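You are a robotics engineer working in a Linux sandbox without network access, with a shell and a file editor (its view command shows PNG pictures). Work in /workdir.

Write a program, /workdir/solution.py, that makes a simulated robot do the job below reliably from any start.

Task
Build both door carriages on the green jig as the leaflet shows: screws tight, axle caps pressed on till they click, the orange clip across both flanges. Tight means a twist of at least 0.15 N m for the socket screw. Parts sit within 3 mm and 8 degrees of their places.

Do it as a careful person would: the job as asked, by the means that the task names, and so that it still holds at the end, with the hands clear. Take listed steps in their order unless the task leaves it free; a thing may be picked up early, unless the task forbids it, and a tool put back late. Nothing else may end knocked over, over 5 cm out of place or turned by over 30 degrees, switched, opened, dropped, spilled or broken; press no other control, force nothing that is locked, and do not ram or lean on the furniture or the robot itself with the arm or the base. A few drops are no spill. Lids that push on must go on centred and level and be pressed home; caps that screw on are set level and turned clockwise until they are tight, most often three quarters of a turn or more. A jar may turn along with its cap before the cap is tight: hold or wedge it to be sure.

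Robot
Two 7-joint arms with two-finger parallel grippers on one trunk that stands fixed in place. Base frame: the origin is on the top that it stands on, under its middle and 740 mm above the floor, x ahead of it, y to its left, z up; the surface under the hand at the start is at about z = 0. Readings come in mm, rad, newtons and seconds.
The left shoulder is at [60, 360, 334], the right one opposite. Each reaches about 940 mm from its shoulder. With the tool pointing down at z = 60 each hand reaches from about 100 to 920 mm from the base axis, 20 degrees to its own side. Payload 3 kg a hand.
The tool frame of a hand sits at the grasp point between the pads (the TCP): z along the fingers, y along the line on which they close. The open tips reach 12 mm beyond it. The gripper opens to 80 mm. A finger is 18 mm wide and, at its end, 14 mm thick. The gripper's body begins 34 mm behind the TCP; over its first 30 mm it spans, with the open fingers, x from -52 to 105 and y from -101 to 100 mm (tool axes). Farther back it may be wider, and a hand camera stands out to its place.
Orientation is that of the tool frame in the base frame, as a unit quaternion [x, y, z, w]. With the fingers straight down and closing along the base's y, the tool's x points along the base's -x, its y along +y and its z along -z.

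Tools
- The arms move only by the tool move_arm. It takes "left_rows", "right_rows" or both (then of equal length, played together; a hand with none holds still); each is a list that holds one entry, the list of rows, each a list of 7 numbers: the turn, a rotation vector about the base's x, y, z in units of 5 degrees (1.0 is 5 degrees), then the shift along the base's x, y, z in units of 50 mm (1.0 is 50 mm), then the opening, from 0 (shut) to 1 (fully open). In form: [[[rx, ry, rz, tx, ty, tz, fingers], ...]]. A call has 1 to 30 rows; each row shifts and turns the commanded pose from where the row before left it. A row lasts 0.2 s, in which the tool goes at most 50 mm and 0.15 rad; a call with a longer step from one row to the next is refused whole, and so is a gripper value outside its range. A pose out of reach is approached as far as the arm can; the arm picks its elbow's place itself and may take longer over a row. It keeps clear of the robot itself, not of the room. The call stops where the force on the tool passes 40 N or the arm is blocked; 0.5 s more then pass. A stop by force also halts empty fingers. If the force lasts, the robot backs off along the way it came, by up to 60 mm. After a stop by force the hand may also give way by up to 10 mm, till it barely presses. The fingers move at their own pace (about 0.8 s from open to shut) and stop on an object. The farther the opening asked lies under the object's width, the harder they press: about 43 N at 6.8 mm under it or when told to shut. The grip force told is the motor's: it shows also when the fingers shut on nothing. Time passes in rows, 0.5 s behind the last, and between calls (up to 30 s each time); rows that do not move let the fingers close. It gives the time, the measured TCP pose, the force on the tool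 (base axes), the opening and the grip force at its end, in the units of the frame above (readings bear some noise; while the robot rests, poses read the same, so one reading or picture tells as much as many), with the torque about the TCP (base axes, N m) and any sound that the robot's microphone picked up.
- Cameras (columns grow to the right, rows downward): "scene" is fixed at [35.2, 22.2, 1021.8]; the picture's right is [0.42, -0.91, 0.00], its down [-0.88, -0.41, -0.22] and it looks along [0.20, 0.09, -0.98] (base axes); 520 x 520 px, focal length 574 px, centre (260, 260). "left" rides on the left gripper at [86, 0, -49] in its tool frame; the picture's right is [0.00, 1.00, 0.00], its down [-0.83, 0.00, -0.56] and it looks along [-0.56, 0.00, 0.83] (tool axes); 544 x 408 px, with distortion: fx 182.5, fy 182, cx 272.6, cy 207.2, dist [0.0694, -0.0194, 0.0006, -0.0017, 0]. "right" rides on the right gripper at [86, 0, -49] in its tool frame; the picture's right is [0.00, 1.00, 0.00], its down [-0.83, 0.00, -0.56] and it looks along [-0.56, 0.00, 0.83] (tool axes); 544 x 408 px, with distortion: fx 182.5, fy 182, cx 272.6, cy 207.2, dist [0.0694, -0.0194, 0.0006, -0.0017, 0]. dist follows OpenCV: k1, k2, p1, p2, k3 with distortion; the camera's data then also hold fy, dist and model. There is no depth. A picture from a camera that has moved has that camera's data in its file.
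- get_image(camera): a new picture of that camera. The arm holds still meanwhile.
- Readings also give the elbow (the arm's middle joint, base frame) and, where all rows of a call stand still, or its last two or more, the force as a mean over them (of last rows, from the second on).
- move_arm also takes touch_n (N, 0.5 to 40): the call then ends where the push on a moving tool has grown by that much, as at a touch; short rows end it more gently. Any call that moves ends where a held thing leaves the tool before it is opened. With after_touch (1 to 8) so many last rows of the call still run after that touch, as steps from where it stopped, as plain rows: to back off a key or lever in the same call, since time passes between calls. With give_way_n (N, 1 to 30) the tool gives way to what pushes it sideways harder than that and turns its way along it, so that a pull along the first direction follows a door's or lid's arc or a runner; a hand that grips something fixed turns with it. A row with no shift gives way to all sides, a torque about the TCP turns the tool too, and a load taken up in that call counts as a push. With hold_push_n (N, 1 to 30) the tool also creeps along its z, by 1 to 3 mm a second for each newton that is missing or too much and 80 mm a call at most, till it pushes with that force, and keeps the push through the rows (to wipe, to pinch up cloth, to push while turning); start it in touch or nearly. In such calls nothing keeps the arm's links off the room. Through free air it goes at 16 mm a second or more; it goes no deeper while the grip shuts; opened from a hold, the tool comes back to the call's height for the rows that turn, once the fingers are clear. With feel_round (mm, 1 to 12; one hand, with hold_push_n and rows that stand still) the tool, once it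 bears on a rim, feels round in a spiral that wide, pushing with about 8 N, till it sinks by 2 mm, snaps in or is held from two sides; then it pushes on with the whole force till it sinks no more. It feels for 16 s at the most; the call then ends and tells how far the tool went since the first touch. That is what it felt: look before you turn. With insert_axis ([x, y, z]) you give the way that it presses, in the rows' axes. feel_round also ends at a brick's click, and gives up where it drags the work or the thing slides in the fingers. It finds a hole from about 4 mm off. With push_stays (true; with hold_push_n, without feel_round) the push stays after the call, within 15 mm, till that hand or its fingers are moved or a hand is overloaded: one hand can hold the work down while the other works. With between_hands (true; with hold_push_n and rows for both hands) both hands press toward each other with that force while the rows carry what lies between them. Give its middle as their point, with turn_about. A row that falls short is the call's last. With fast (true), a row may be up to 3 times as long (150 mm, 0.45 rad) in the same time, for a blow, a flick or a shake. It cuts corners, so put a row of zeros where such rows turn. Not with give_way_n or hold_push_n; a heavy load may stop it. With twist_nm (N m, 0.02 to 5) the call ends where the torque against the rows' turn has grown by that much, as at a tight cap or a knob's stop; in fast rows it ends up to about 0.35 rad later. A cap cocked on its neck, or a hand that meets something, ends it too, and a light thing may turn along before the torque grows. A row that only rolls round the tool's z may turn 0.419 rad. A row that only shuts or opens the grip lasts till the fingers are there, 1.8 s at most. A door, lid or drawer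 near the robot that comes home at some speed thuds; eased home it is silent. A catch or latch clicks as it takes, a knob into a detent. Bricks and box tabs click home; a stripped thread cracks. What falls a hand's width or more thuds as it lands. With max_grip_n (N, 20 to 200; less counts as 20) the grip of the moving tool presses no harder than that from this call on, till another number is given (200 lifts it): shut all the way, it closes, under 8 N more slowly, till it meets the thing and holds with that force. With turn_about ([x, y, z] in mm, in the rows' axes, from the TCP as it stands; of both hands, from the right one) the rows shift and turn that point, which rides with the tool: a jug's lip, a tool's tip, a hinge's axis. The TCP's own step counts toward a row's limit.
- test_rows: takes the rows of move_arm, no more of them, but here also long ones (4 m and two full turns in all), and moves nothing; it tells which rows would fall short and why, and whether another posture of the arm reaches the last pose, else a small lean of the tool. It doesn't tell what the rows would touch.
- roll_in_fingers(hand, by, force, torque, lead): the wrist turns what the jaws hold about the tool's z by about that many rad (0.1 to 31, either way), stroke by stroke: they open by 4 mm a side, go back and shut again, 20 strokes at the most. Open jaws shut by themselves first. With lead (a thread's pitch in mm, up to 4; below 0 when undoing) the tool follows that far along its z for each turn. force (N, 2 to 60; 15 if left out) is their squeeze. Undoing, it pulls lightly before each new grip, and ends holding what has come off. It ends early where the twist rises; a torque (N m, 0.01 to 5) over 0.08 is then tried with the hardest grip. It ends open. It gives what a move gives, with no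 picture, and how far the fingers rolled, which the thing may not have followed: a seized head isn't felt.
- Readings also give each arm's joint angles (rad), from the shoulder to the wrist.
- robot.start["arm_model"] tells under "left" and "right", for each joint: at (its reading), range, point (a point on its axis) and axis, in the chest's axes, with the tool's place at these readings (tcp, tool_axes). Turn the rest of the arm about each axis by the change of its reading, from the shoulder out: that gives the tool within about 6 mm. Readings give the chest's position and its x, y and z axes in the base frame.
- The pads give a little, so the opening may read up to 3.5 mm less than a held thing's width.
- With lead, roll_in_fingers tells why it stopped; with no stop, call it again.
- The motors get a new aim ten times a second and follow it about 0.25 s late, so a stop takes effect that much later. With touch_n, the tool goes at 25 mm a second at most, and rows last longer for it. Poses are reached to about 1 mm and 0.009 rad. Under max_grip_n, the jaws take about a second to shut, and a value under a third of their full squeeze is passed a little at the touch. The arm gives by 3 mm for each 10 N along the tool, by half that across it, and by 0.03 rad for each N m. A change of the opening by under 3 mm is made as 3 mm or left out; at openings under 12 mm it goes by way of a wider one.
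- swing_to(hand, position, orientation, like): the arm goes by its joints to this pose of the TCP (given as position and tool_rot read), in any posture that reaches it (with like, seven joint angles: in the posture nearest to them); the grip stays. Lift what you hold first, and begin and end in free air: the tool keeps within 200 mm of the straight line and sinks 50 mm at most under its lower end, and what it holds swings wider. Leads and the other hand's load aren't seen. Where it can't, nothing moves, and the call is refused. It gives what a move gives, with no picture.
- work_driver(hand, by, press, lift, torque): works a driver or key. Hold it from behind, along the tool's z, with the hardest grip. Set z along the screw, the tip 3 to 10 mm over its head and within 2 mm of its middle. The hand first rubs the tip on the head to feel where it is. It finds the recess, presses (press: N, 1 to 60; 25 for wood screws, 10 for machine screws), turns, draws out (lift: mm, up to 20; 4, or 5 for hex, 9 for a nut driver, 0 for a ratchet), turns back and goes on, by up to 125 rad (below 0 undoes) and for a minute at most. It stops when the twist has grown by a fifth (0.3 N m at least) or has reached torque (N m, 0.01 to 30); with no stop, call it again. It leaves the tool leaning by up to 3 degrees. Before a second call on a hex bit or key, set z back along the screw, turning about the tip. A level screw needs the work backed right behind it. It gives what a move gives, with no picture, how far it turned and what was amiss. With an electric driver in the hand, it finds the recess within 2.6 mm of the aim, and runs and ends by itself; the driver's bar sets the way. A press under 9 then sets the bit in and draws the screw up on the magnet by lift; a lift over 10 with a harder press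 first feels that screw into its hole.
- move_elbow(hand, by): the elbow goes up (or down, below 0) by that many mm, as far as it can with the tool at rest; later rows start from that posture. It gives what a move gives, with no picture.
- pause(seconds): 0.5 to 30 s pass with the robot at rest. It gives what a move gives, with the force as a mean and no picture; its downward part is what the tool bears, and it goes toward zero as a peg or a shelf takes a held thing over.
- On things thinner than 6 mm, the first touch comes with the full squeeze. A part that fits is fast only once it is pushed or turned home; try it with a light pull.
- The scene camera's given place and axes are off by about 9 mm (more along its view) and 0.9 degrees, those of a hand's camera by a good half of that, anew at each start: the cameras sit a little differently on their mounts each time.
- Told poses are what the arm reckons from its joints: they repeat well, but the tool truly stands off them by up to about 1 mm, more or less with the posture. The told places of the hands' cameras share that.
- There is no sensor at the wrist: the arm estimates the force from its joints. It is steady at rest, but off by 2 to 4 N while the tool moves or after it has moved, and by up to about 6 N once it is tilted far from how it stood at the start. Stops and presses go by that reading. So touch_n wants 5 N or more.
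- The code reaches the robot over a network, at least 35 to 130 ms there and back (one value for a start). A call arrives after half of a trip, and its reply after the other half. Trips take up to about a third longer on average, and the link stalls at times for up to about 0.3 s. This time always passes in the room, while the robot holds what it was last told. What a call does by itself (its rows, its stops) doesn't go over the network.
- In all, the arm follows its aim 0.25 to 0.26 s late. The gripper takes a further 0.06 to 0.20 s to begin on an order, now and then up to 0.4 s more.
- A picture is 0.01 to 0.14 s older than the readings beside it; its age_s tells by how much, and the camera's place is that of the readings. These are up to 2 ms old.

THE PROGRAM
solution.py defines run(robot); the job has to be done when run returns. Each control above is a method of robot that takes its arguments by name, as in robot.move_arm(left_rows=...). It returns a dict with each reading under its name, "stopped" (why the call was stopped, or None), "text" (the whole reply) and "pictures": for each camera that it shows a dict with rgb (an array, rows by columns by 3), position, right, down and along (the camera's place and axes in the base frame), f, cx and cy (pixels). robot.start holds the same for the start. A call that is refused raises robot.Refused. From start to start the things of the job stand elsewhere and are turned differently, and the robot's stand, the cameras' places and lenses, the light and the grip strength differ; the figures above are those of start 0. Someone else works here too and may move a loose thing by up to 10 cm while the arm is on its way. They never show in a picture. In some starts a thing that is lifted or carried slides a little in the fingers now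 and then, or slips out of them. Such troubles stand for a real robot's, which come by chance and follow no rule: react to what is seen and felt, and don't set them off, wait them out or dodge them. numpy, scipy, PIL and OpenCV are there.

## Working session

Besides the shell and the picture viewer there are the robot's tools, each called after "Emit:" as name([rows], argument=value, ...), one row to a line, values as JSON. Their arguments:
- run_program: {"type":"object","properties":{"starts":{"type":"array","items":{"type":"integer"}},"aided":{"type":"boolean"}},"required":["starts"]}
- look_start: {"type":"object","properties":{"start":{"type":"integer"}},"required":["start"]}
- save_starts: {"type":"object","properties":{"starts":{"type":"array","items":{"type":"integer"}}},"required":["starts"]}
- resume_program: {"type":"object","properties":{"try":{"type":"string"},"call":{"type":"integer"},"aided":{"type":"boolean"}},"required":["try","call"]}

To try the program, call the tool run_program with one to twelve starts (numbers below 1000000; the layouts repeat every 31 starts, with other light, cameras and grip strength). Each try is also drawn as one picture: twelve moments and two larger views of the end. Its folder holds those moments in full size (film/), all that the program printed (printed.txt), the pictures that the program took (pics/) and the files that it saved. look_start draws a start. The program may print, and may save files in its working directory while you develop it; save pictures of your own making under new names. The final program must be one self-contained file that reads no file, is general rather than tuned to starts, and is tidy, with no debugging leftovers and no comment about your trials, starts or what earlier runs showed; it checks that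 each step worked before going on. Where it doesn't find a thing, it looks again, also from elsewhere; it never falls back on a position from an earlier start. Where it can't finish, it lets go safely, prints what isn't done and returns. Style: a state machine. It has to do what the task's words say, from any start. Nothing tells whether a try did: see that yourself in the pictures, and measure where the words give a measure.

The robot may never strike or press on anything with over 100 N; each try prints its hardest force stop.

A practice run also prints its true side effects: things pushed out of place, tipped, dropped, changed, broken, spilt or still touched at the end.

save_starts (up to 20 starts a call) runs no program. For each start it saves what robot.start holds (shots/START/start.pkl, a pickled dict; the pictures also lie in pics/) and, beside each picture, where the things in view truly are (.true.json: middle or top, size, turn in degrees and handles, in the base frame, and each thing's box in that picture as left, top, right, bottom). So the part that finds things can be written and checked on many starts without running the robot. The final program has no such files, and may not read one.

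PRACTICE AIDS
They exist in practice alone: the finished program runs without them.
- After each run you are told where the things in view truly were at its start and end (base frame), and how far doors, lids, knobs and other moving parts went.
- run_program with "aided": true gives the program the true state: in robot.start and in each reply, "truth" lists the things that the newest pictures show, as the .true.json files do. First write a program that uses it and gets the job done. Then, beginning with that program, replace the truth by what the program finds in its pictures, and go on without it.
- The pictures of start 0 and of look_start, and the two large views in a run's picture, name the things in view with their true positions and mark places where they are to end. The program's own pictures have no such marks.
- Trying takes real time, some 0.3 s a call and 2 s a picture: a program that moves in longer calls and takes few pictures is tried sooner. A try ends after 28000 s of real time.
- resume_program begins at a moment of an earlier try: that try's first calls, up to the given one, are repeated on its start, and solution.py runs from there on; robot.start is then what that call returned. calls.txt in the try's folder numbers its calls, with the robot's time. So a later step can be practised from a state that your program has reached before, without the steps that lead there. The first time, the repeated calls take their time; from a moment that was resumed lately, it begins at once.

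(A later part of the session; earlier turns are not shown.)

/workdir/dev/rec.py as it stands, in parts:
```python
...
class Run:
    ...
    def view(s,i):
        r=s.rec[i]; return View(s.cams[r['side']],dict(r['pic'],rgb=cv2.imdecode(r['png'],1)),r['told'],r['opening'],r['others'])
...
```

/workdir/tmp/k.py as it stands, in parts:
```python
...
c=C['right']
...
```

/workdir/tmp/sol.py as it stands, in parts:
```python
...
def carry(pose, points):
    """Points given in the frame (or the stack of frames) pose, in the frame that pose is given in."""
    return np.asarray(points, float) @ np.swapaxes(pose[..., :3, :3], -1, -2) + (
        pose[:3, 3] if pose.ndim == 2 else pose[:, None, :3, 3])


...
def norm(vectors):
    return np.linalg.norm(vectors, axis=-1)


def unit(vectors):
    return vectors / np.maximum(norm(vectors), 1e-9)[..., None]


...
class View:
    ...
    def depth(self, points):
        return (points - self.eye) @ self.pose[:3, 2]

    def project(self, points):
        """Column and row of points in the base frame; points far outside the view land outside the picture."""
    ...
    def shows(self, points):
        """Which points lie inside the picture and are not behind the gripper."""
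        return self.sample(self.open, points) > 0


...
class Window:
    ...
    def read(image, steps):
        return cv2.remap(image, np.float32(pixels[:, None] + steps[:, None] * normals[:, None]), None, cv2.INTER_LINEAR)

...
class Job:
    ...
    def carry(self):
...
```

```bash
cd /workdir; cat src/70_plan.py
```

```text
# -------------------------------------------------------------------------------------------- planning

@dataclass(eq=False)
class Place:
    """Where one part belongs: at its anchors, which are points on the places that carry it."""
    name: str
    kind: Kind
    anchors: list
    entry: float = 0.0                          # how far above its seat the part first meets what carries it
    drop: float = 0.0                           # how far above its seat it is let go
    part: Thing = None
    done: bool = False

    @property
    def seat(self):
        poses = [carrier.pose for carrier, _ in self.anchors]
        points = np.array([carry(pose, point) for pose, (_, point) in zip(poses, self.anchors)])
        along = points[-1] - points[0] if len(points) > 1 else poses[0][:3, 0]
        return frame(*points.mean(0), np.degrees(np.arctan2(along[1], along[0])))

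    @property
    def pose(self):
        return self.part.pose if self.part else self.seat

    @property
    def hover(self):
        """How far above its seat the part is clear of everything on the jig."""
        return 58 - self.seat[2, 3]


def lay_out(jig):
    """All places, in the leaflet's order."""
    base = Place('jig', JIG, [], part=jig)
    brackets = [Place(f'{side} bracket', BRACKET, [(base, (x, 1, 18))], 10) for side, x in (('left', -75), ('right', 75))]
    blocks = [Place(f'block on the {on.name}', BLOCK, [(on, (0, 7, 4))], 6) for on in brackets]
    screws = [Place(f'screw in the {on.name}', SCREW, [(on, (0, -13.5, 0))], 14, 2.2) for on in blocks]
    axles = [(f'{side} axle of the {on.name}', on, x) for on in brackets for side, x in (('left', -37), ('right', 37))]
    wheels = [Place(f'wheel on the {name}', WHEEL, [(on, (x, 15.5, 6))], 19.5, 3.5) for name, on, x in axles]
    caps = [Place(f'cap on the {name}', CAP, [(on, (x, 15.5, 18.5))], 7) for name, on, x in axles]
    clip = Place('clip', CLIP, [(brackets[0], (43, -31.5, 15)), (brackets[1], (-43, -31.5, 15))], 11)
    return brackets + blocks + screws + wheels + caps + [clip]


@dataclass
class Site:
    """A spot for the fingers on a part that lies in its usual way, in the frame of the top under it."""
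    x: float
    y: float
    yaw: float                                  # of the tool, which closes across that direction
    width: float
    height: float                               # of the TCP of an upright tool
    cost: float = 0.0
    fits: bool = True                           # whether the part can go to its place in this grip


SITES = {
    BRACKET: [Site(x, -31.5, 0, 4, 20.5 + 2 * (x != 0), abs(x) / 8, abs(x) < 30) for x in (0, -26, 26, -46, 46)],
    BLOCK: [Site(0, y, 90, 22, 16, abs(y) / 3) for y in (0, -14, 14)] + [Site(0, 0, 0, 51, 16, 2, False)],
    SCREW: [Site(21.6, 0, 0, 13, 14.2), Site(13, 0, 90, 27, 14.2, 3, False)],
    WHEEL: [Site(0, 0, yaw, 34, 14.5) for yaw in range(0, 180, 15)],
    CAP: [Site(0, 0, yaw, 16, 14.5) for yaw in range(0, 180, 15)],
    CLIP: [Site(x, 0, 0, 14, 16, abs(x) / 6, abs(x) < 20) for x in (0, -15, 15, -34, 34)],
}
PINCH = 4.0                                     # the point of the tool's z that is set over a site
STROKE = 72.0                                   # degrees that the fingers can turn a screw between flange and block


def loosened(width):
    """The opening at which the fingers just let go of a part."""
    return max(width + 6.5, 13.0)


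def ground_frame(thing):
    return thing.pose @ inverse(RESTS[thing.kind][0][0])


def backed_off(poses, by):
    """Tool poses drawn back, half along the fingers and half upward."""
    return shifted(poses, by * unit(UP - poses[..., :3, 2]))


@dataclass
class Grip:
    """One way for one arm to take a part."""
    arm: Arm
    thing: Thing
    site: Site
    local: np.ndarray                           # the tool in the frame of the top under the part
    skew: float                                 # by so many degrees the closing fingers will turn the part
    opening: float
    cost: float
    posture: np.ndarray = None                  # at the hover

    @property
    def pose(self):
        return ground_frame(self.thing) @ self.local

    @property
    def hover(self):
        return backed_off(self.pose, 55)

    @property
    def load(self):
        """The part in the tool frame, once the fingers have closed."""
        site = frame(self.site.x, self.site.y)
        turned = site @ frame(yaw=self.skew) @ inverse(site)
        return Thing(self.thing.kind, inverse(self.local) @ turned @ RESTS[self.thing.kind][0][0])


def ways_to_hold(kind, upright):
    """Sites, tool poses, skews and costs: the grips that let a part go straight to its place, or all the others."""
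    for site, flip in itertools.product(SITES[kind], (0, 180)):
        fitting = () if not site.fits else (0, 11, -11) if kind is not SCREW else (45, 41, 49) if flip == 0 else ()
        others = [tilt for tilt in (0, 11, -11, 22, -22, 34, -34, 45, 55) if tilt not in fitting]
        skews = (0, 22, -22) if kind in (SCREW, BLOCK, CLIP, BRACKET) and not upright else (0,)
        for tilt, skew in itertools.product(fitting if upright else fitting + tuple(others), skews):
            lean = np.radians(tilt)
            height = max(site.height, 1.2 + TIP * np.cos(lean) + 9 * abs(np.sin(lean)))
            local = frame(site.x, site.y, height, site.yaw + flip + skew) @ tool_frame(PINCH * np.sin(lean), 0, 0, 0, tilt)
            yield site, local, skew, site.cost + abs(tilt - (45 if kind is SCREW and upright else 0)) / 5 + abs(skew) / 3


class Planner:
    """Chooses grips, poses over the jig, free spots and viewpoints that the arms can reach without touching."""

    def __init__(self, room):
        self.room = room
        self.spoilt = []                        # tool poses from which a try came to nothing

    def effort(self, arm, postures, poses):
        """A cost for going to each posture: for the way, for a long reach, and for having failed there."""
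        start = arm.joints if arm is self.room.working else arm.parking
        cost = 0.5 * norm((postures - start) * [1, 1, 1, 1, 1, 1, 0.5]) + 1.5 * (arm is not self.room.working)
        cost += np.maximum(norm((poses[:, :3, 3] - arm.chain.shoulder)[:, :2]) - 650, 0) / 60
        for pose in self.spoilt:
            cost += 7 * ((norm(poses[:, :3, 3] - pose[:3, 3]) < 25) & (norm(turn_between(poses, pose)) < 0.3))
        return cost

    def free(self, arm, poses, opening, load=None, skip=(), seeds=None):
        """Postures for the tool poses, and the room around each; far below 0 where one is out of reach."""
        postures, fine = arm.chain.solve(poses, seeds)
        room = np.full(len(poses), -FAR)
        if fine.any():
            room[fine] = self.room.clearance(arm, postures[fine], opening, load, skip)
        return postures, room

    def grips(self, thing, upright, skip=()):
        """The grips on a part that touch nothing else, the best first."""
        ways, found = list(ways_to_hold(thing.kind, upright)), []
        lifts = (0, 2.5) if thing.pose[2, 3] > 8 or not upright else (0,)
        for arm, spare, lift in itertools.product(self.room.arms, (15, 7), lifts):
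            grips = [Grip(arm, thing, site, shifted(local, lift * UP), skew,
                          max(site.width + spare + abs(skew) / 2, 13), cost + 2.5 * (spare < 10) + 1.5 * lift)
                     for site, local, skew, cost in ways]
            for opening in {grip.opening for grip in grips}:
                found += self.sift([grip for grip in grips if grip.opening == opening], skip)
        return sorted(found, key=lambda grip: grip.cost)

    def sift(self, grips, skip):
        arm, thing, opening = grips[0].arm, grips[0].thing, grips[0].opening
        poses = np.array([grip.pose for grip in grips])
        low, room = self.free(arm, poses, opening, skip=skip)
        good = np.flatnonzero(room >= 0)
        if not len(good):
            return []
        hovers = backed_off(poses[good], 55)
        high, above = self.free(arm, hovers, opening, skip=skip, seeds=low[good])
        on_the_way = self.room.clearance(arm, 0.7 * low[good] + 0.3 * high, opening, skip=skip)
        others = [self.room.clearance(arm, low[good], width, skip=[thing, *skip]) for width in (grips[0].site.width, opening)]
        costs = self.effort(arm, high, hovers) + 0.6 * np.maximum(7 - np.min(others, 0), 0)
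        for index, posture, cost in zip(good, high, costs):
            grips[index].posture, grips[index].cost = posture, grips[index].cost + cost
        return [grips[index] for index in good[np.min([above - 2, on_the_way, *others], 0) >= 0]]

    def seating(self, arm, load, width, place, least=0.0):
        """The best pose for the tool with the part on its seat: cost, turn of the part, and posture above it."""
        turns = np.arange(0, 360, load.kind.period or 15)
        if not load.kind.period:
            turns = turns - heading(inverse(load.pose) @ frame(yaw=90)) + 90
        poses = np.array([place.seat @ frame(yaw=turn) @ inverse(load.pose) for turn in turns])
        low, room = self.free(arm, shifted(poses, (place.drop + 3.5 * (load.kind is SCREW)) * UP), loosened(width))
        hovers = shifted(poses, place.hover * UP)
        high, above = self.free(arm, hovers, width, load, seeds=low)
        across = np.abs(poses[:, :3, 1] @ place.seat[:3, 1])
        askew = {WHEEL: 1 - across, CAP: 1 - across, SCREW: across}.get(load.kind, 0)
        costs = 0.4 * self.effort(arm, high, hovers) + 3 * askew + 0.2 * np.maximum(10 - above, 0) - 3 * np.minimum(room, 0)
        costs[np.minimum(room, above) < least] = np.inf
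        best = np.argmin(costs)
        return costs[best], turns[best], high[best]

    def direct(self, thing, place):
        """The best grip in which the part can go straight to its place, or None."""
        best, seatings = None, {}
        for grip in self.grips(thing, upright=True):
            if best and grip.cost > best.cost:
                break
            load = grip.load
            key = grip.arm, np.round(load.pose[:3, 0 if load.kind.period else 2:], 1).tobytes()
            if key not in seatings:
                seatings[key] = self.seating(grip.arm, load, grip.site.width, place)[0]
            grip.cost += seatings[key]
            if grip.cost < (best.cost if best else np.inf):
                best = grip
        return best

    def fetch(self, parts, place):
        """The best grip on one of the parts, and whether that part can go straight to the place in it."""
        grips = [grip for grip in (self.direct(part, place) for part in parts) if grip]
        if grips:
            return min(grips, key=lambda grip: grip.cost), True
        grips = [grip for part in parts for grip in self.grips(part, False)[:1]]
        grips = grips or [self.grips(other, False)[0] for other in map(self.in_the_way, parts) if other]
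        return min(grips, key=lambda grip: grip.cost, default=None), False

    def will_be_stranded(self, thing, places):
        """Whether the parts that go on before it would leave no room to take this one."""
        fitted, last = self.room.fitted, max(k for k, place in enumerate(places) if place.kind is thing.kind)
        self.room.fitted = [Thing(place.kind, place.pose) for place in places[:last]]
        stranded = not self.grips(thing, True) and not self.grips(thing, False)
        self.room.fitted = fitted
        return stranded

    def wrench(self, screw, block):
        """Arm, tool pose and posture above it, for turning the screw with the finger tips."""
        options = []
        for arm, flip in itertools.product(self.room.arms, (90, -90)):
            pose = tool_frame(*screw[:2, 3], block[2, 3] + 30.5, heading(block) + flip)
            poses = np.array([pose @ frame(z=-up, yaw=turn) for up in (35, 0) for turn in (0, -STROKE / 2, STROKE / 2)])
            postures, fine = arm.chain.solve(poses)
            postures, fine = arm.chain.solve(poses, postures[[0] * len(poses)])
            if fine.all():
                tight = np.maximum(6 - self.room.clearance(arm, postures[:3], 19), 0).max()
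                options.append((self.effort(arm, postures[:1], poses[:1])[0] + tight, arm, pose, postures[0]))
        if not options:
            raise Trouble('the screw is out of reach')
        return min(options, key=lambda option: option[0])[1:]

    def in_the_way(self, thing):
        """A loose part without which the fingers could get at the thing, or None."""
        near = [other for other in self.room.loose if other is not thing and thing.distance(other.skin).min() < 45]
        return next((other for other in near if self.grips(thing, False, [other]) and self.grips(other, False)), None)

    def free_spot(self, arm, load, width, place):
        """Tool pose and posture above it, for laying the part where it can then be taken straight to its place."""
        rest, here, jig = RESTS[load.kind][0][0], arm.pose[:3, 3], self.room.jig.middle
        spots = np.array([(x, y, 6) for x in range(130, 540, 20) for y in jig[1] + np.arange(-340, 341, 20)])
        spots = spots[np.abs(spots[:, 1]) < 430]
        things = self.room.things + self.room.body + [other.foot for other in self.room.arms]
        room = np.min([thing.distance(spots) for thing in things], 0) - load.kind.radius
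        costs = norm(spots - here) / 200 + norm(spots - jig) / 150 + np.maximum(55 - room, 0) / 10
        costs[room < 12] = np.inf
        fallback = None
        for _ in range(14):
            if not np.isfinite(costs.min()):
                break
            spot = spots[np.argmin(costs)]
            costs[norm(spots - spot) < 50] = np.inf
            middle = frame(*-carry(rest, load.kind.middle)[:2])
            lying = np.array([frame(*spot[:2], 0, yaw) @ middle @ rest for yaw in range(0, 360, 30)])
            poses = lying @ inverse(load.pose)
            poses = shifted(poses, max(0.5 - carry(poses[0], FINGER)[:, 2].min(), 0) * UP)
            low, below = self.free(arm, shifted(poses, 3 * UP), loosened(width) + 6, load)
            high, above = self.free(arm, backed_off(poses, 45), width, load, seeds=low)
            efforts = self.effort(arm, high, poses) + 0.4 * np.maximum(8 - below, 0)
            for index in [index for index in np.argsort(efforts) if min(below[index], above[index]) >= 0.5][:4]:
                fallback = fallback or (poses[index], high[index])
                grip = self.direct(Thing(load.kind, lying[index]), place)
                if grip and grip.cost < 9:
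                    return poses[index], high[index]
        if fallback is None:
            raise Trouble(f'no free spot for the {load.kind.name}')
        return fallback

    def vantage(self, point, distance, arms, unlike=None):
        """Arm, tool pose and posture for a clear look at a point, from another side than the eye unlike; or None."""
        best = np.inf, None
        for arm in arms:
            turns = np.array([tool_frame(0, 0, 0, yaw, tilt) for yaw in range(0, 360, 30) for tilt in (15, 0, 32, -15)])
            sights = turns[:, :3, :3] @ unit(np.array([-0.45, 0, 0.89]))
            eyes = point - distance * sights
            poses = shifted(turns, eyes - turns[:, :3, :3] @ EYE)
            postures, room = self.free(arm, poses, arm.opening, arm.load)
            costs = self.effort(arm, postures, poses) + 0.3 * np.maximum(15 - room, 0) + 4 * sights[:, 2] + 4
            solid = self.room.fixtures + self.room.body + [other.foot for other in self.room.arms]
            for index in np.flatnonzero(room > 3):
                cost = costs[index] + 8 * any(thing.hides(point[None] + 5 * UP, eyes[index])[0] for thing in solid)
                if unlike is not None:
                    cost += 30 * max(0.7 - norm(unit(unlike - point) + sights[index]), 0)
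                if cost < best[0]:
                    best = cost, (arm, poses[index], postures[index])
        return best[1]
```

```bash
cd /workdir; cat src/90_job.py; cat dev/spy.py; cat dev/lg.sh; cat dev/rec.py
```

```text
# --------------------------------------------------------------------------------------- state machine

TOUR = [                        # x, y, z, yaw and tilt of the right tool for the survey; the left one mirrors them
    (270, -560, 190, -45, 25), (380, -590, 200, -20, 0), (420, -380, 200, 0, 0), (330, -290, 190, 15, 25),
    (400, -200, 140, -50, 5), (400, -80, 200, 0, 0), (360, -60, 135, 170, 0), (330, -110, 130, 85, 0),
    (160, -100, 190, 65, 25), (290, 50, 180, 110, 20)]
SETTLED = np.array([1.5, 1.5, 0.01, 1e-4, 1e-4, 0.015])    # play of a thing whose place is known well
GRIPPED = np.array([1.0, 0.3, 0.01, 1e-4, 1e-4, 0.01])     # play of a part on the table between shut fingers
STEADY = np.array([0.2, 0.2, 0.2, 0.002, 0.002, 0.003])    # play of a carried part
SLID = np.array([0.2, 0.2, 5.0, 0.002, 0.002, 0.003])      # the same if it has slid down in the fingers
TWIST = 0.23                    # N m at which a screw counts as tight
MOST_SETBACKS = 14              # for one place


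class State(Enum):
    SURVEY = auto()             # calibrate the cameras and find everything
    CHOOSE = auto()             # decide which part to take next, and how
    SEARCH = auto()             # look for a part that is missing
    APPROACH = auto()           # go above the part and look at it closely
    PICK = auto()               # take it
    STAGE = auto()              # lay it down where it can be taken in a better grip
    CARRY = auto()              # bring it above its place
    FIT = auto()                # lower it by touch and let go
    CHECK = auto()              # see that it sits in its place
    TIGHTEN = auto()            # turn a screw till it is tight
    REVIEW = auto()             # look over the finished work
    RECOVER = auto()            # get clear after trouble
    FINISH = auto()             # take the hands away and report
    END = auto()


class Job:
    """Each state has a method of its name, which gives the next state or raises Trouble."""

    def __init__(self, robot):
        self.link, self.room = Link(robot), Room()
        self.arms = [Arm(self.link, self.room, side) for side in ('right', 'left')]
        self.planner = Planner(self.room)
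        self.places, self.place = [], None
        self.grip, self.direct, self.turn = None, False, 0.0
        self.views = {arm: [] for arm in self.arms}
        self.vetted = set()                     # loose parts that are known to stay within reach
        self.setbacks, self.trouble = Counter(), None
        self.sweeps = 0

    def step(self, state):
        try:
            return getattr(self, state.name.lower())()
        except Trouble as trouble:
            self.trouble = trouble
            self.setbacks[self.place] += 1
            if state is State.FINISH:
                return State.END
            return State.FINISH if self.setbacks[self.place] > MOST_SETBACKS else State.RECOVER

    def use(self, arm):
        for self.arm in sorted(self.arms, key=lambda other: other is arm):
            if self.arm is not arm:
                self.arm.park()
        self.room.working = arm

    def survey(self):
        for self.arm in self.arms:
            x, _, z = self.arm.pose[:3, 3]
            if x > 435:
                self.arm.line(shifted(self.arm.pose, [430 - x, 0, max(310 - z, 0)]), 40)
        stray = 25 * self.setbacks[None]
        for arm in self.arms:
            self.use(arm)
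            self.views[arm] = []
            for x, y, z, yaw, tilt in TOUR:
                try:
                    arm.travel(tool_frame(x, y * arm.sign, z + stray / 2, yaw * arm.sign + stray, tilt), opening=80)
                except Blocked:
                    continue
                self.views[arm].append(arm.look())
            if len(self.views[arm]) < 5:
                raise Trouble(f'the {arm.side} camera could not be shown around')
            arm.camera.calibrate(self.views[arm])
        views = [view for arm in self.arms for view in self.views.pop(arm)]
        if not self.room.learn_fixtures(views):
            raise Trouble('the jig, the leaflet or the key was not found')
        while views:
            self.room.observe(views.pop(0))
        self.places = lay_out(self.room.jig)
        return State.CHOOSE

    def missing(self):
        """Kinds of which fewer parts are known than are still needed."""
        needed = Counter(place.kind for place in self.places if not place.part)
        return needed - Counter(thing.kind for thing in self.room.loose)

    def choose(self):
        self.place = next((place for place in self.places if not place.done), None)
        if self.place is None:
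            return State.REVIEW
        if self.place.part:
            return State.TIGHTEN
        parts = [thing for thing in self.room.loose if thing.kind is self.place.kind]
        if not self.missing():
            self.room.traces.clear()
        if self.room.traces or not parts:
            return State.SEARCH
        for thing in [thing for thing in self.room.loose if thing not in self.vetted]:
            on_jig = thing.middle[2] > 15 and self.room.jig.distance(thing.skin).min() < 25
            if on_jig or self.planner.will_be_stranded(thing, self.places):
                self.grip, self.direct = self.planner.fetch([thing], self.place_for(thing.kind))
                self.direct &= thing.kind is self.place.kind
                if self.grip:
                    return State.APPROACH
            self.vetted.add(thing)
        self.grip, self.direct = self.planner.fetch(parts, self.place)
        if self.grip is None:
            raise Trouble(f'no way to take a {self.place.kind.name}')
        return State.APPROACH

    def place_for(self, kind):
        places = [place for place in self.places if place.kind is kind]
        return next((place for place in places if not place.part), places[-1])

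    def search(self):
        if not self.room.traces:
            self.sweeps += 1
            if self.sweeps > 3:
                self.trouble = Trouble(f'no {self.place.kind.name} was found')
                return State.FINISH
            shift = 45 * (self.sweeps - 2)
            self.room.traces = [np.array([x + shift, y, 0.0]) for y in range(-660, 661, 165) for x in (90, 280, 470)]
        spot = min(self.room.traces, key=lambda trace: norm(trace - self.arm.pose[:3, 3]))
        self.room.traces = [trace for trace in self.room.traces if norm(trace - spot) > 30]
        view = self.look_at(spot, 240)
        if view:
            self.room.observe(view)
        return State.CHOOSE

    def look_at(self, point, distance, unlike=None):
        """A picture of a point by the arm that gets there best; None if neither does."""
        vantage = self.planner.vantage(point, distance, self.arms, unlike)
        if vantage:
            self.use(vantage[0])
            self.arm.travel(*vantage[1:], opening=80)
            return self.arm.look()

    def approach(self):
        grip, planned = self.grip, self.grip.pose
        self.use(grip.arm)
        self.planner.spoilt.append(grip.hover)
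        self.arm.travel(grip.hover, grip.posture, grip.opening)
        view = self.arm.look()
        shown = grip.thing in self.room.observe(view)
        if grip.thing not in self.room.loose:
            self.planner.spoilt.pop()
            return State.CHOOSE
        seen = self.room.refit(grip.thing, view, ON_TOP, rough=(6, 3))
        if not (shown or seen.outline > 0.45 and seen.support > 0.3):
            self.room.loose.remove(grip.thing)
            self.room.traces.append(grip.thing.middle)
            raise Trouble(f'the {grip.thing.kind.name} is not where it was')
        grip.thing.pose = seen.thing.pose
        distance, angle = gap(planned, grip.pose)
        if distance > 3 or angle > 6:
            self.planner.spoilt.pop()
            self.vetted.discard(grip.thing)
            return State.CHOOSE
        return State.PICK

    def pick(self):
        arm, grip, goal = self.arm, self.grip, self.grip.pose
        name = grip.thing.kind.name
        arm.settle(backed_off(goal, 24))
        arm.feel(goal, 9)
        if gap(arm.pose, goal)[0] > 2.5:
            raise Trouble(f'the fingers met something on their way to the {name}')
        arm.grip(0)
        if not max(grip.site.width - 4, 1.5) < arm.opening < grip.site.width + 1.5:
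            raise Trouble(f'the fingers did not close on the {name}')
        across = arm.pose[:3, 1]
        lying = shifted(goal @ grip.load.pose, across * (across @ (arm.pose - goal)[:3, 3]))
        self.room.loose.remove(grip.thing)
        level = np.c_[np.cross(across, UP), across, UP]
        seen = self.room.refit(Thing(grip.thing.kind, lying), arm.look(), GRIPPED, axes=level)
        arm.load = Thing(grip.thing.kind, inverse(arm.pose) @ (seen.thing.pose if seen.support > 0.3 else lying))
        self.planner.spoilt.pop()
        arm.line(backed_off(arm.pose, 55), 14)
        return State.CARRY if self.direct else State.STAGE

    def measure_load(self, view):
        """Updates how the part sits in the fingers."""
        held = Thing(self.arm.load.kind, view.tool @ self.arm.load.pose)
        steady, slid = self.room.refit(held, view, STEADY), self.room.refit(held, view, SLID, rough=(10, 6, 3))
        if slid.support > max(steady.support + 0.08, 0.25) and gap(slid.thing.pose, held.pose)[0] > 1.3:
            self.arm.load.pose = inverse(view.tool) @ slid.thing.pose

    def stage(self):
        arm, width = self.arm, self.grip.site.width
        self.setbacks[self.place] += 0.5
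        self.measure_load(arm.look())
        pose, posture = self.planner.free_spot(arm, arm.load, width, self.place_for(arm.load.kind))
        arm.travel(backed_off(pose, 45), posture)
        arm.line(backed_off(pose, 12))
        arm.feel(pose, 6, step=2)
        self.room.loose.append(Thing(arm.load.kind, pose @ arm.load.pose, doubt=3))
        arm.grip(loosened(width) + 6)
        arm.line(backed_off(arm.pose, 45), 14)
        return State.CHOOSE

    def over_seat(self, height):
        """The tool pose that holds the part so far above its seat."""
        return shifted(self.place.seat @ frame(yaw=self.turn) @ inverse(self.arm.load.pose), height * UP)

    def above_seat(self):
        """How far the part still is above its seat."""
        return (self.arm.pose - self.over_seat(0))[2, 3]

    def line_up(self):
        """Measures the part and what is to carry it in one picture, and sets the one right over the other."""
        view = self.arm.look()
        self.measure_load(view)
        for carrier in {carrier for carrier, _ in self.place.anchors}:
            seen = self.room.refit(carrier.part, view, SETTLED)
            if seen.support > 0.3:
                carrier.part.pose = seen.thing.pose
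        self.arm.settle(self.over_seat(self.place.entry + 4), 12)

    def carry(self):
        arm = self.arm
        cost, self.turn, posture = self.planner.seating(arm, arm.load, self.grip.site.width, self.place, -2)
        if not np.isfinite(cost):
            return State.STAGE
        arm.travel(self.over_seat(self.place.hover), posture)
        self.line_up()
        return State.FIT

    def fit(self):
        arm, place, clicks = self.arm, self.place, self.link.clicks
        self.line_up()

        def lower(height, force, step):
            arm.feel(shifted(arm.pose, (height - self.above_seat()) * UP), force, step)

        if place.kind is CAP:
            lower(0, 7, 2)
            lower(-7, 30, 1)
            if self.link.clicks == clicks:
                arm.feel_round(3, 25)
            if self.link.clicks == clicks:
                raise Trouble(f'the {place.name} did not click')
        else:
            for _ in range(2):
                lower(place.drop - 1, 7, 2)
                if self.above_seat() < place.drop + 3:
                    break
                arm.feel_round(4, 8)
            if self.above_seat() > place.drop + 3:
                raise Trouble(f'the {place.name} did not go down')
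            if place.kind is CLIP:
                lower(-4, 12, 1)
        arm.grip(loosened(self.grip.site.width))
        arm.line(backed_off(arm.pose, 40), 10, rests=1)
        return State.CHECK

    def check(self):
        place = self.place
        seen = self.room.refit(Thing(place.kind, place.seat), self.arm.look(), SETTLED)
        if seen.support < 0.2 or gap(seen.thing.pose, place.seat)[0] > 2.8:
            self.room.traces.append(place.seat[:3, 3])
            raise Trouble(f'the {place.name} does not sit in its place')
        place.part, place.done = seen.thing, place.kind is not SCREW
        self.room.fitted.append(place.part)
        return State.CHOOSE

    def tighten(self):
        place, block = self.place, self.place.anchors[0][0].part
        arm, pose, posture = self.planner.wrench(place.seat, block.pose)
        self.use(arm)
        arm.travel(shifted(pose, 35 * UP), posture, opening=19)
        seen = self.room.refit(place.part, arm.look(), SETTLED)
        pose[:2, 3] = (seen.thing.pose if seen.support > 0.3 else place.seat)[:2, 3]
        start = pose @ frame(yaw=-STROKE / 2)
        arm.settle(shifted(start, 14 * UP))
        arm.feel(start, 9)
        stops = 0
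        for stroke in range(34):
            if gap(arm.pose, start)[0] > 2.5:
                raise Trouble('the fingers did not get down around the screw')
            arm.grip(0)
            if not 9 < arm.opening < 14:
                raise Trouble('the fingers did not close on the screw')
            stops = stops + 1 if arm.roll(STROKE, twist_nm=TWIST if stroke < 24 else 0.17) else 0
            arm.grip(19)
            if stops == 3:
                break
            arm.roll(-np.degrees(turn_between(start, arm.pose) @ start[:3, 2]))
            if gap(arm.pose, start)[0] > 1:
                arm.line(start)
        arm.line(shifted(arm.pose, 35 * UP), rests=1)
        sunk = Thing(SCREW, shifted(place.seat, -4 * UP))
        seen = self.room.refit(sunk, arm.look(), SETTLED)
        if stops < 3:
            raise Trouble(f'the {place.name} did not get tight')
        place.part.pose, place.done = sunk.pose, True
        return State.CHOOSE

    def review(self):
        return State.FINISH

    def recover(self):
        arm = self.arm
        if not arm.load:
            arm.grip(max(arm.opening + 7, 20))
        if arm.pose[2, 3] < 90:
            arm.line(backed_off(arm.pose, 50), 12)
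        if not self.places:
            return State.SURVEY
        if arm.load:
            return State.CARRY if self.direct and self.setbacks[self.place] % 3 else State.STAGE
        return State.CHOOSE

    def finish(self):
        undone = [place.name for place in self.places if not place.done] if self.places else ['everything']
        print(f'Not done: {", ".join(undone)} ({self.trouble}).' if undone else 'Both carriages are built.')
        for arm in self.arms:
            arm.park()
        return State.END


def run(robot):
    job, state = Job(robot), State.SURVEY
    while state is not State.END:
        state = job.step(state)


# ---- development spy (not part of the final program)
import pickle, time, os, sys, traceback
LOGF = open('log.txt', 'w', buffering=1); REC = []; CTX = {'state': None, 'job': None, 'truth': []}
def say(*a): print(*a, file=LOGF)
def r1(v): return np.round(np.array(v, float), 1).tolist()
NAMES = {'bracket': 'roller bracket', 'block': 'anti-jump block', 'wheel': 'door wheel', 'clip': 'pair clip', 'cap': 'axle cap', 'screw': 'socket screw', 'jig': 'jig'}
def true_of(th):
    c = [t for t in CTX['truth'] if t['name'] == NAMES.get(th.kind.name)]
    if not c: return ''
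    t = min(c, key=lambda t: norm(np.array(t['centre']) - th.middle))
    return f"TRUE d={r1(np.array(t['centre']) - th.middle)} yaw={t['yaw']} tilt={t['tilt']}"
_call = Link.call
def call(s, control, **k):
    t = time.time()
    try: r = _call(s, control, **k)
    except Blocked as e: say('      REFUSED', e); raise
    side = k.get('hand') or ('left' if 'left_rows' in k else 'right'); rows = k.get(side + '_rows', [[]])[0]
    o = {a: b for a, b in k.items() if not a.endswith('_rows') and a not in ('hand', 'like', 'orientation', 'position', 'insert_axis')}
    extra = [l[:150] for l in r['text'].split('\n') if not l.startswith(('left', 'right', 'chest', 'clock', 'stops so', 'hardest press'))]
    CTX['n'] = CTX.get('n', 0) + 1
    say(f"      #{CTX['n']} {r['clock']:.1f} {control[:5]} {side[0]} n={len(rows)} {o or ''} at {r[side + '_position']} F{r[side + '_wrist_force']} op {r[side + '_opening']} {extra or ''}")
    CTX['text'] = r['text']
    return r
Link.call = call
def look(s):
    o = s.link.robot.get_image(camera=s.side); CTX['truth'] = o.get('truth', []); CTX['n'] = CTX.get('n', 0) + 1
    others = np.vstack([arm.balls(arm.joints) for arm in s.room.arms if arm is not s])
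    v = View(s.camera, o['pictures'][s.side], s.told, s.opening, others); j = CTX['job']
    REC.append(dict(n=CTX['n'], state=CTX['state'], side=s.side, told=s.told, opening=s.opening, others=others, truth=CTX['truth'], pic={a: b for a, b in o['pictures'][s.side].items() if a != 'rgb'},
        png=cv2.imencode('.png', np.asarray(o['pictures'][s.side]['rgb']))[1], place=j.place and j.place.name, load=s.load and (s.load.kind.name, s.load.pose.copy()), joints=[a.joints for a in j.arms],
        loose=[(t.kind.name, t.pose.copy(), t.doubt) for t in j.room.loose], fitted=[(p.name, p.part.pose.copy()) for p in j.places if p.part], jig=j.room.jig and j.room.jig.pose.copy()))
    say(f"      #{CTX['n']} look {s.side[0]} [{len(REC) - 1}]")
    return v
Arm.look = look
_refit = Room.refit
def refit(s, thing, view, play, *a, **k):
    seen = _refit(s, thing, view, play, *a, **k); nm = [n for n, v in globals().items() if v is play]
    say(f"    refit {thing.kind.name} {nm} moved {r1(seen.thing.middle - thing.middle)} turn {r1(np.degrees(turn_between(thing.pose, seen.thing.pose)))} sup {seen.support:.2f} out {seen.outline:.2f} shown {seen.shown:.2f} -> {r1(seen.thing.middle)} {heading(seen.thing.pose):.1f}", true_of(seen.thing))
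    return seen
Room.refit = refit
_step = Job.step
def step(s, state):
    CTX['state'], CTX['job'] = state.name, s; t = time.process_time(); old = s.trouble
    say(f"== {state.name} {s.place and s.place.name} #{CTX.get('n', 0)}")
    new = _step(s, state)
    if s.trouble is not old: say('  !! TROUBLE', s.trouble); CTX.setdefault('troubles', []).append(f"#{CTX['n']} {state.name} {s.place and s.place.kind.name}: {str(s.trouble)[:70]}")
    if state is State.SURVEY: say('  loose', [(t.kind.name, r1(t.middle), round(float(t.doubt), 1)) for t in s.room.loose], 'missing', {k.name: n for k, n in s.missing().items()})
    if state is State.CHOOSE and new is State.APPROACH:
        g = s.grip; say(f"  grip {g.thing.kind.name} {r1(g.thing.middle)} {g.arm.side} direct={s.direct} yaw {heading(g.pose @ frame(pitch=180)):.0f} tilt {np.degrees(np.arcsin(g.pose[2, 0])):.0f} skew {g.skew} site {g.site.x},{g.site.y} op {g.opening} cost {g.cost:.1f} cpu {time.process_time() - t:.1f}")
    CTX.setdefault('count', Counter())[state.name] += 1
    return new
Job.step = step
_run = run
def run(robot):
    t = time.time()
    try: _run(robot)
    except Exception: say(traceback.format_exc()); print(traceback.format_exc()[-700:])
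    j = CTX['job']
    pickle.dump(dict(rec=REC, start={k: v for k, v in robot.start.items() if k != 'pictures'}, cams={a.side: a.camera.__dict__ for a in j.arms}, fixtures=[(t.kind.name, t.pose) for t in j.room.fixtures]), open('rec.pkl', 'wb'))
    c = CTX['count']
    print(f"clock {j.link.readings['clock']:.0f} real {time.time() - t:.0f} cpu {time.process_time():.0f} calls {CTX['n']} stage {c['STAGE']} search {c['SEARCH']} approach {c['APPROACH']}")
    for x in CTX.get('troubles', [])[:8]: print(x)
#!/bin/bash
# lg.sh run from to
awk -v a=$2 -v b=$3 '{ if (match($0,/#[0-9]+/)) n=substr($0,RSTART+1,RLENGTH-1)+0; if (n>=a && n<=b) print }' /workdir/runs/$1/log.txt | sed -E 's/stopped in row [0-9]* \([a-z]* hand\)://; s/; the commanded.*//; s/the force on the tool changed by as much as was asked/TOUCH/; s/the torque grew by the amount asked/TWIST/; s/move_ //; s/^ +/ /; s/-0\.0/0/g; s/\.0([],])/\1/g; s/, /,/g' | cut -c1-200
import sys; sys.path.insert(0,'/workdir/dev')
from data import *
S=load(); np.set_printoptions(suppress=True,linewidth=200,precision=1)
from sol import *
KINDS={k.name:k for k in (BRACKET,BLOCK,SCREW,WHEEL,CAP,CLIP,JIG,TABS,KEY,HOLDER,LEAFLET,STAND,WALL)}
NAMES = {'bracket': 'roller bracket', 'block': 'anti-jump block', 'wheel': 'door wheel', 'clip': 'pair clip', 'cap': 'axle cap', 'screw': 'socket screw'}
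class Run:
    def __init__(s,name):
        s.d=pickle.load(open(glob.glob(f'/workdir/runs/{name}*/rec.pkl')[0] if '_' not in name else f'/workdir/runs/{name}/rec.pkl','rb')); s.rec=s.d['rec']; s.cams={}
        for side,c in s.d['cams'].items(): s.cams[side]=Camera(); s.cams[side].__dict__.update(c)
        for side,c in s.cams.items():
            if c.told_mount is None:
                sh=c.shift; c.__init__(); c.calibrate([s.view(i) for i,r in enumerate(s.rec) if r['side']==side and r['state']=='SURVEY']); c.shift=sh
    def view(s,i):
        r=s.rec[i]; return View(s.cams[r['side']],dict(r['pic'],rgb=cv2.imdecode(r['png'],1)),r['told'],r['opening'],r['others'])
    def held(s,i,v):
        n,P=s.rec[i]['load']; return Thing(KINDS[n],v.tool@P)
    def fitted(s,i):
        return [Thing(KINDS[n.split()[0] if ' on ' in n or ' in ' in n else n.split()[-1]],P) for n,P in s.rec[i]['fitted']]
    def true(s,i,th):
        c=[t for t in s.rec[i]['truth'] if t['name']==NAMES[th.kind.name]]
        return min(c,key=lambda t:norm(np.array(t['centre'])-th.middle)) if c else None
    def room(s,i):
        class R: start=dict(s.d['start'])
        link=Link(R); room=Room(); arms=[Arm(link,room,x) for x in ('right','left')]; r=s.rec[i]
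        room.fixtures=[Thing(KINDS[n],P) for n,P in s.d['fixtures']]; room.jig=Thing(JIG,r['jig']); room.loose=[Thing(KINDS[n],P,d) for n,P,d in r['loose']]; room.fitted=s.fitted(i)
        for a,q in zip(arms,r['joints']):
            a.camera=s.cams[a.side]; put(a,q)
            if a.side==r['side']:
                room.working=a; a.load=r['load'] and Thing(KINDS[r['load'][0]],r['load'][1]); link.readings[a.side+'_opening']=r['opening']
        return room,arms
def put(a,q):
    P=a.chain.forward(q[None])[0][0]; L=a.link.readings; L[a.side+'_joint angles']=q; L[a.side+'_position']=P[:3,3]; L[a.side+'_tool_rot']=Rotation.from_matrix(P[:3,:3]).as_quat()
def crop(v,centre,things=(),half=45,size=360,text='',blockers=()):
    c=np.round(v.project(np.array(centre,float))); z=size/(2*half)
    im=cv2.warpAffine(v.rgb,np.c_[np.eye(2)*z,size/2-c*z],(size,size),flags=cv2.INTER_CUBIC)
    for t,col in zip(things,[(255,0,255),(0,255,255),(255,255,0),(0,255,0)]*9):
        p,_=visible_edges(v,t,[b for b in list(things)+list(blockers) if b is not t and norm(b.middle-t.middle)>5])
        for q in (v.project(carry(t.pose,p))-c)*z+size/2: cv2.circle(im,tuple(np.round(q*8).astype(int)),10,col,-1,cv2.LINE_AA,3)
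    cv2.putText(im,text,(4,14),0,0.45,(255,255,0),1); return im
```

```bash
cd /workdir; ls start0/pics pics runs runs/025* tmp dev; cat tmp/t10.py; cat dev/data.py
```

```text
dev:
__pycache__
base0.py
base1.py
build.sh
cal0.py
cam0.py
data.py
dims.py
fit0.py
fit1.py
kin0.py
lay.py
lg.sh
meas0.py
mont.py
rec.py
smont.py
spy.py
survey0.py
why.py

pics:

runs:
002_start1
003_start0
004_start0
005_start0
006_start0
007_start0
008_start0
009_start0
010_start0
010_start31
011_start31
012_start31
013_start31
014_start31
015_start31
016_start31
017_start31
018_start31
019_start31
020_start31
021_start1
022_start0
022_start1
022_start10
022_start11
022_start2
022_start3
022_start4
022_start5
022_start6
022_start7
022_start8
022_start9
023_start31
024_start31
025_start3
025_start6
026_start10
026_start7
026_start8
026_start9

runs/025_start3:
calls.txt
film
film.png
log.txt
pics
printed.txt
rec.pkl
solution.py

runs/025_start6:
calls.txt
film
film.png
log.txt
pics
printed.txt
rec.pkl
solution.py

start0/pics:
000_left.json
000_left.png
000_right.json
000_right.png
000_scene.json
000_scene.png

tmp:
a.png
b.png
cal.pkl
cal0.pkl
f.py
ik.py
jigs.pkl
k.py
m0.png
m1.png
m2.png
p.py
post.py
sol.py
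solution_survey.py
sph.py
t.py
t10.py
t2.py
t3.py
t4.py
t5.py
t6.py
t7.py
t8.py
t9.py
u1.py
u2.py
u3.py
u4.py
u5.py
u6.py
u7.py
exec(open('/workdir/tmp/t7.py').read().split("if __name__")[0])
np.set_printoptions(precision=2)
for k,xy in ((0,(171,407)),(1,(220,-496)),(2,(421,-421)),(5,(185,-376)),(11,(119,-261))):
    room,arms,pl,put=setup(k); t=min(room.loose,key=lambda t:norm(t.middle[:2]-xy)); print(k,t.kind.name,t.middle,round(heading(t.pose)))
    P=[];W=[]
    for site in SITES[t.kind]:
      for flip in (0,180):
        for skew in ((0,) if not t.kind.period and t.kind is not SCREW else (0,-20,20,-35,35)):
          for tilt in (-38,-34,-22,-11,0,11,22,34,45,50,55,58):
           for back in ((0,5,10) if t.kind is WHEEL else (0,5)):
            l=np.radians(tilt); h=max(site.height,1.2+TIP*np.cos(l)+9*abs(np.sin(l)))+max(0,tilt-52)*.9
            P.append(ground_frame(t)@frame(site.x,site.y,h,site.yaw+flip+skew)@tool_frame(PINCH*np.sin(l)+back*np.sign(tilt),0,0,0,tilt)); W.append((site.width+8+abs(skew)/2,skew,back))
    P=np.array(P); W=np.array(W)
    for a in arms:
        res=[]
        for sw in (0,-.5,.5):
            q,fine=a.chain.solve(P,swivel=sw); qh,fh=a.chain.solve(backed_off(P,35),q,swivel=sw)
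            for w in set(W[:,0]):
                I=np.flatnonzero(fine&(W[:,0]==w))
                if len(I): res+=[(c,i,sw,q[i],fh[i],w) for c,i in zip(room.clearance(a,q[I],w,skip=[t]),I)]
        res.sort(key=lambda r:-r[0]); print('  ',a.side,len(res),'ok',sum(r[0]>=0 for r in res))
        seen=set()
        for c,i,sw,q,fh,w in res:
            key=(tiltof(P[i]),W[i,2])
            if key in seen or c<-25 or len(seen)>3: continue
            seen.add(key); print('      yaw',round(heading(P[i]@frame(pitch=180))),'tilt',tiltof(P[i]),'skew',W[i,1],'back',W[i,2],'sw',sw,fh,q,why(room,a,q,w,skip=[t]))
print(arms[0].chain.low,arms[0].chain.high)
import pickle,numpy as np,glob,sys,cv2,time
def load(*names):
    g={}
    src=''.join(open(f).read() for f in sorted(glob.glob('/workdir/src/*.py')) if not names or any(n in f for n in names))
    open('/workdir/tmp/sol.py','w').write(src); sys.path.insert(0,'/workdir/tmp'); import sol; return sol
def survey(k):
    st,L=pickle.load(open(f'/workdir/runs/022_start{k}/survey.pkl','rb'))
    T={}
    for h,o,r in L:
        for t in o['truth']: T[(t['name'],tuple(t['centre']))]=t
    return st,L,list(T.values())
def grid(ims,cols,fn='/workdir/tmp/a.png',rgb=True):
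    ims=list(ims)
    while len(ims)%cols: ims.append(0*ims[0])
    im=np.vstack([np.hstack(ims[i:i+cols]) for i in range(0,len(ims),cols)])
    cv2.imwrite(fn,im[...,::-1] if rgb and im.ndim==3 else im)
def views_of(S,L,cams=None):
    cams=cams or {s:S.Camera() for s in('right','left')}
    V=[]
    for h,o,r in L:
        tool=S.rigid(r[h+'_position'],S.Rotation.from_quat(r[h+'_tool_rot']).as_matrix())
        v=S.View(cams[h],o['pictures'][h],tool,r[h+'_opening']); v.side=h; V.append(v)
    return cams,V
def calibrated(S,k):
    st,L,T=survey(k); out=pickle.load(open('/workdir/tmp/cal.pkl','rb'))
    cams={s:S.Camera() for s in('right','left')}
    for s,c in cams.items(): c.__dict__.update(out[k,s])
    return st,views_of(S,L,cams)[1],T
def truth_things(S,T):
    K={'roller bracket':S.BRACKET,'anti-jump block':S.BLOCK,'door wheel':S.WHEEL,'pair clip':S.CLIP,'axle cap':S.CAP,'socket screw':S.SCREW,'hex key':S.KEY,'screw holder':S.HOLDER}
    out=[]
    for t in T:
        if t['name'] not in K: continue
        k=K[t['name']]; x,y,z=t['centre']
        if k is S.SCREW: P=S.frame(x,y,z)@S.frame(z=-13)
        else: P=S.frame(x,y,0 if k is S.KEY else t['foot_top_z'][0],t['yaw'])
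        out.append(S.Thing(k,P))
    return out
```

View /workdir/start0/pics/000_scene.png

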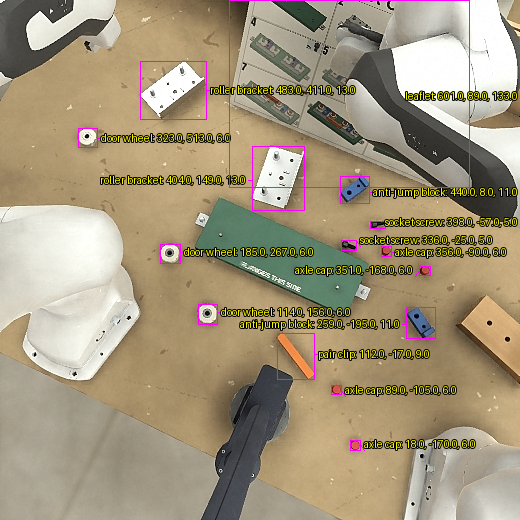

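```bash
cd /workdir; ls runs/002_start1/pics runs/003_start0/pics runs/021_start1/pics | head -80; cat tmp/t7.py; cat dev/why.py
```

```text
runs/002_start1/pics:
000_left.json
000_left.png
000_right.json
000_right.png
000_scene.json
000_scene.png

runs/003_start0/pics:
000_left.json
000_left.png
000_right.json
000_right.png
000_scene.json
000_scene.png
005_right.json
005_right.png
007_right.json
007_right.png
009_right.json
009_right.png
011_right.json
011_right.png
014_right.json
014_right.png
016_right.json
016_right.png
018_right.json
018_right.png
021_right.json
021_right.png
024_right.json
024_right.png
026_right.json
026_right.png
029_right.json
029_right.png
031_right.json
031_right.png
033_right.json
033_right.png
036_right.json
036_right.png
037_scene.json
037_scene.png

runs/021_start1/pics:
000_left.json
000_left.png
000_right.json
000_right.png
000_scene.json
000_scene.png
010_right.json
010_right.png
013_right.json
013_right.png
016_right.json
016_right.png
019_right.json
019_right.png
021_right.json
021_right.png
024_right.json
024_right.png
032_left.json
032_left.png
036_left.json
036_left.png
038_left.json
038_left.png
041_left.json
041_left.png
043_left.json
043_left.png
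046_left.json
046_left.png
exec(open('/workdir/tmp/t6.py').read().split('for k in map')[0])
from why import why
def setup(k):
    st,V,T=calibrated(S,k)
    class R: start=dict(st)
    link=Link(R); room=Room(); arms=[Arm(link,room,s) for s in ('right','left')]
    room.learn_fixtures(V)
    for v in V: room.observe(v)
    def put(a,q):
        P=a.chain.forward(q[None])[0][0]; link.readings[a.side+'_joint angles']=q; link.readings[a.side+'_position']=P[:3,3]; link.readings[a.side+'_tool_rot']=Rotation.from_matrix(P[:3,:3]).as_quat()
    for a in arms: put(a,a.parking)
    return room,arms,Planner(room),put
if __name__=='__main__':
  for k in (0,1,6):
    room,arms,pl,put=setup(k); places=lay_out(room.jig)
    for p in places[:4]: p.part=Thing(p.kind,p.seat); room.fitted.append(p.part)
    room.loose=[]
    site,local,skew,c=next(ways_to_hold(SCREW,True)); load=Grip(arms[0],Thing(SCREW,frame()),site,local,0,20,0).load
    for p in places[4:6]:
        poses=np.array([p.seat@frame(yaw=t)@inverse(load.pose) for t in range(0,360,30)])
        for a in arms:
            q,fine=a.chain.solve(shifted(poses,4.2*UP)); qh,fh=a.chain.solve(shifted(poses,p.hover*UP),q); c=room.clearance(a,q,19.5)
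            print(k,p.seat[:2,3],a.side,' '.join(f'{round(heading(P@frame(pitch=180)))}:{"x" if not f else "h" if not g else round(x,1)}' for P,f,g,x in zip(poses,fine,fh,c)),pl.seating(a,load,13,p)[:2])
    print(poses[0,2,3],[why(room,a,q[i],19.5) for i in range(0,12,3)])
import numpy as np
from sol import *
def why(room,arm,q,opening,load=None,skip=()):
    """limiting pairs for one posture"""
    poses,limbs=arm.chain.limbs(q[None]); small,palm=room.hand_balls(opening,load); hand=np.vstack([small,palm])
    c=np.concatenate([carry(poses,hand[:,:3]),limbs[:,:,:3]],1)[0]; r=np.r_[hand[:,3],limbs[0,:,3]+5]
    def nm(i): return 'finger' if i<len(small) else f'palm{hand[i,:3].round().tolist()}' if i<len(hand) else f'limb{i-len(hand)}'
    out=[]
    d=c[len(small):,2]-r[len(small):]; out.append((d.min(),'table',nm(len(small)+d.argmin())))
    for t in room.things+room.body+[o.foot for o in room.arms]:
        if t in skip: continue
        d=t.distance(c)-r
        if t is arm.foot: d[len(hand):len(hand)+16]=99
        out.append((d.min(),t.kind.name,nm(d.argmin())))
    P=slice(len(small),len(hand)); ap=norm(c[P,None]-limbs[0,None,:9,:3])-r[P,None]-limbs[0,:9,3]; out.append((ap.min()-16,'self',nm(len(small)+np.unravel_index(ap.argmin(),ap.shape)[0])))
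    for o in room.arms:
        if o is not arm:
            b=o.balls(o.parking); ap=norm(c[len(small):,None]-b[:,:3])-r[len(small):,None]-b[:,3]; i,j=np.unravel_index(ap.argmin(),ap.shape); out.append((ap.min()-15,f'other{j}',nm(len(small)+i)))
    return [(round(float(d),1),a,b) for d,a,b in sorted(out)[:2]]
```

```bash
cd /workdir; cat > tmp/leaf.py <<'E'
exec(open('/workdir/dev/rec.py').read())
R=Run('025_start3'); leaf=[P for n,P in R.d['fixtures'] if n=='leaflet'][0]
ys,zs=np.meshgrid(np.arange(215,-215,-0.4),np.arange(300,0,-0.4)); pts=carry(leaf,np.c_[0*ys.ravel(),ys.ravel(),zs.ravel()])
best=np.full(len(pts),1e9); im=np.zeros((len(pts),3),np.uint8)
for i in range(len(R.rec)):
    v=R.view(i); ok=v.shows(pts); d=v.depth(pts); way=unit(pts-v.eye); q=np.where(ok&(d>0),d*d/norm(pts-v.eye)/np.maximum(np.abs(way@leaf[:3,0]),.01)*norm(pts-v.eye)/np.maximum(d,1),1e9)
    if (q<best).sum()<1000: continue
    px=np.float32(v.project(pts)).reshape(*ys.shape,2); c=cv2.remap(v.rgb,px,None,cv2.INTER_CUBIC).reshape(-1,3); m=q<best; im[m]=c[m]; best[m]=q[m]
cv2.imwrite('/workdir/tmp/a.png',im.reshape(*ys.shape,3)[...,::-1])
E
python tmp/leaf.py
```

```text
(no output)
```

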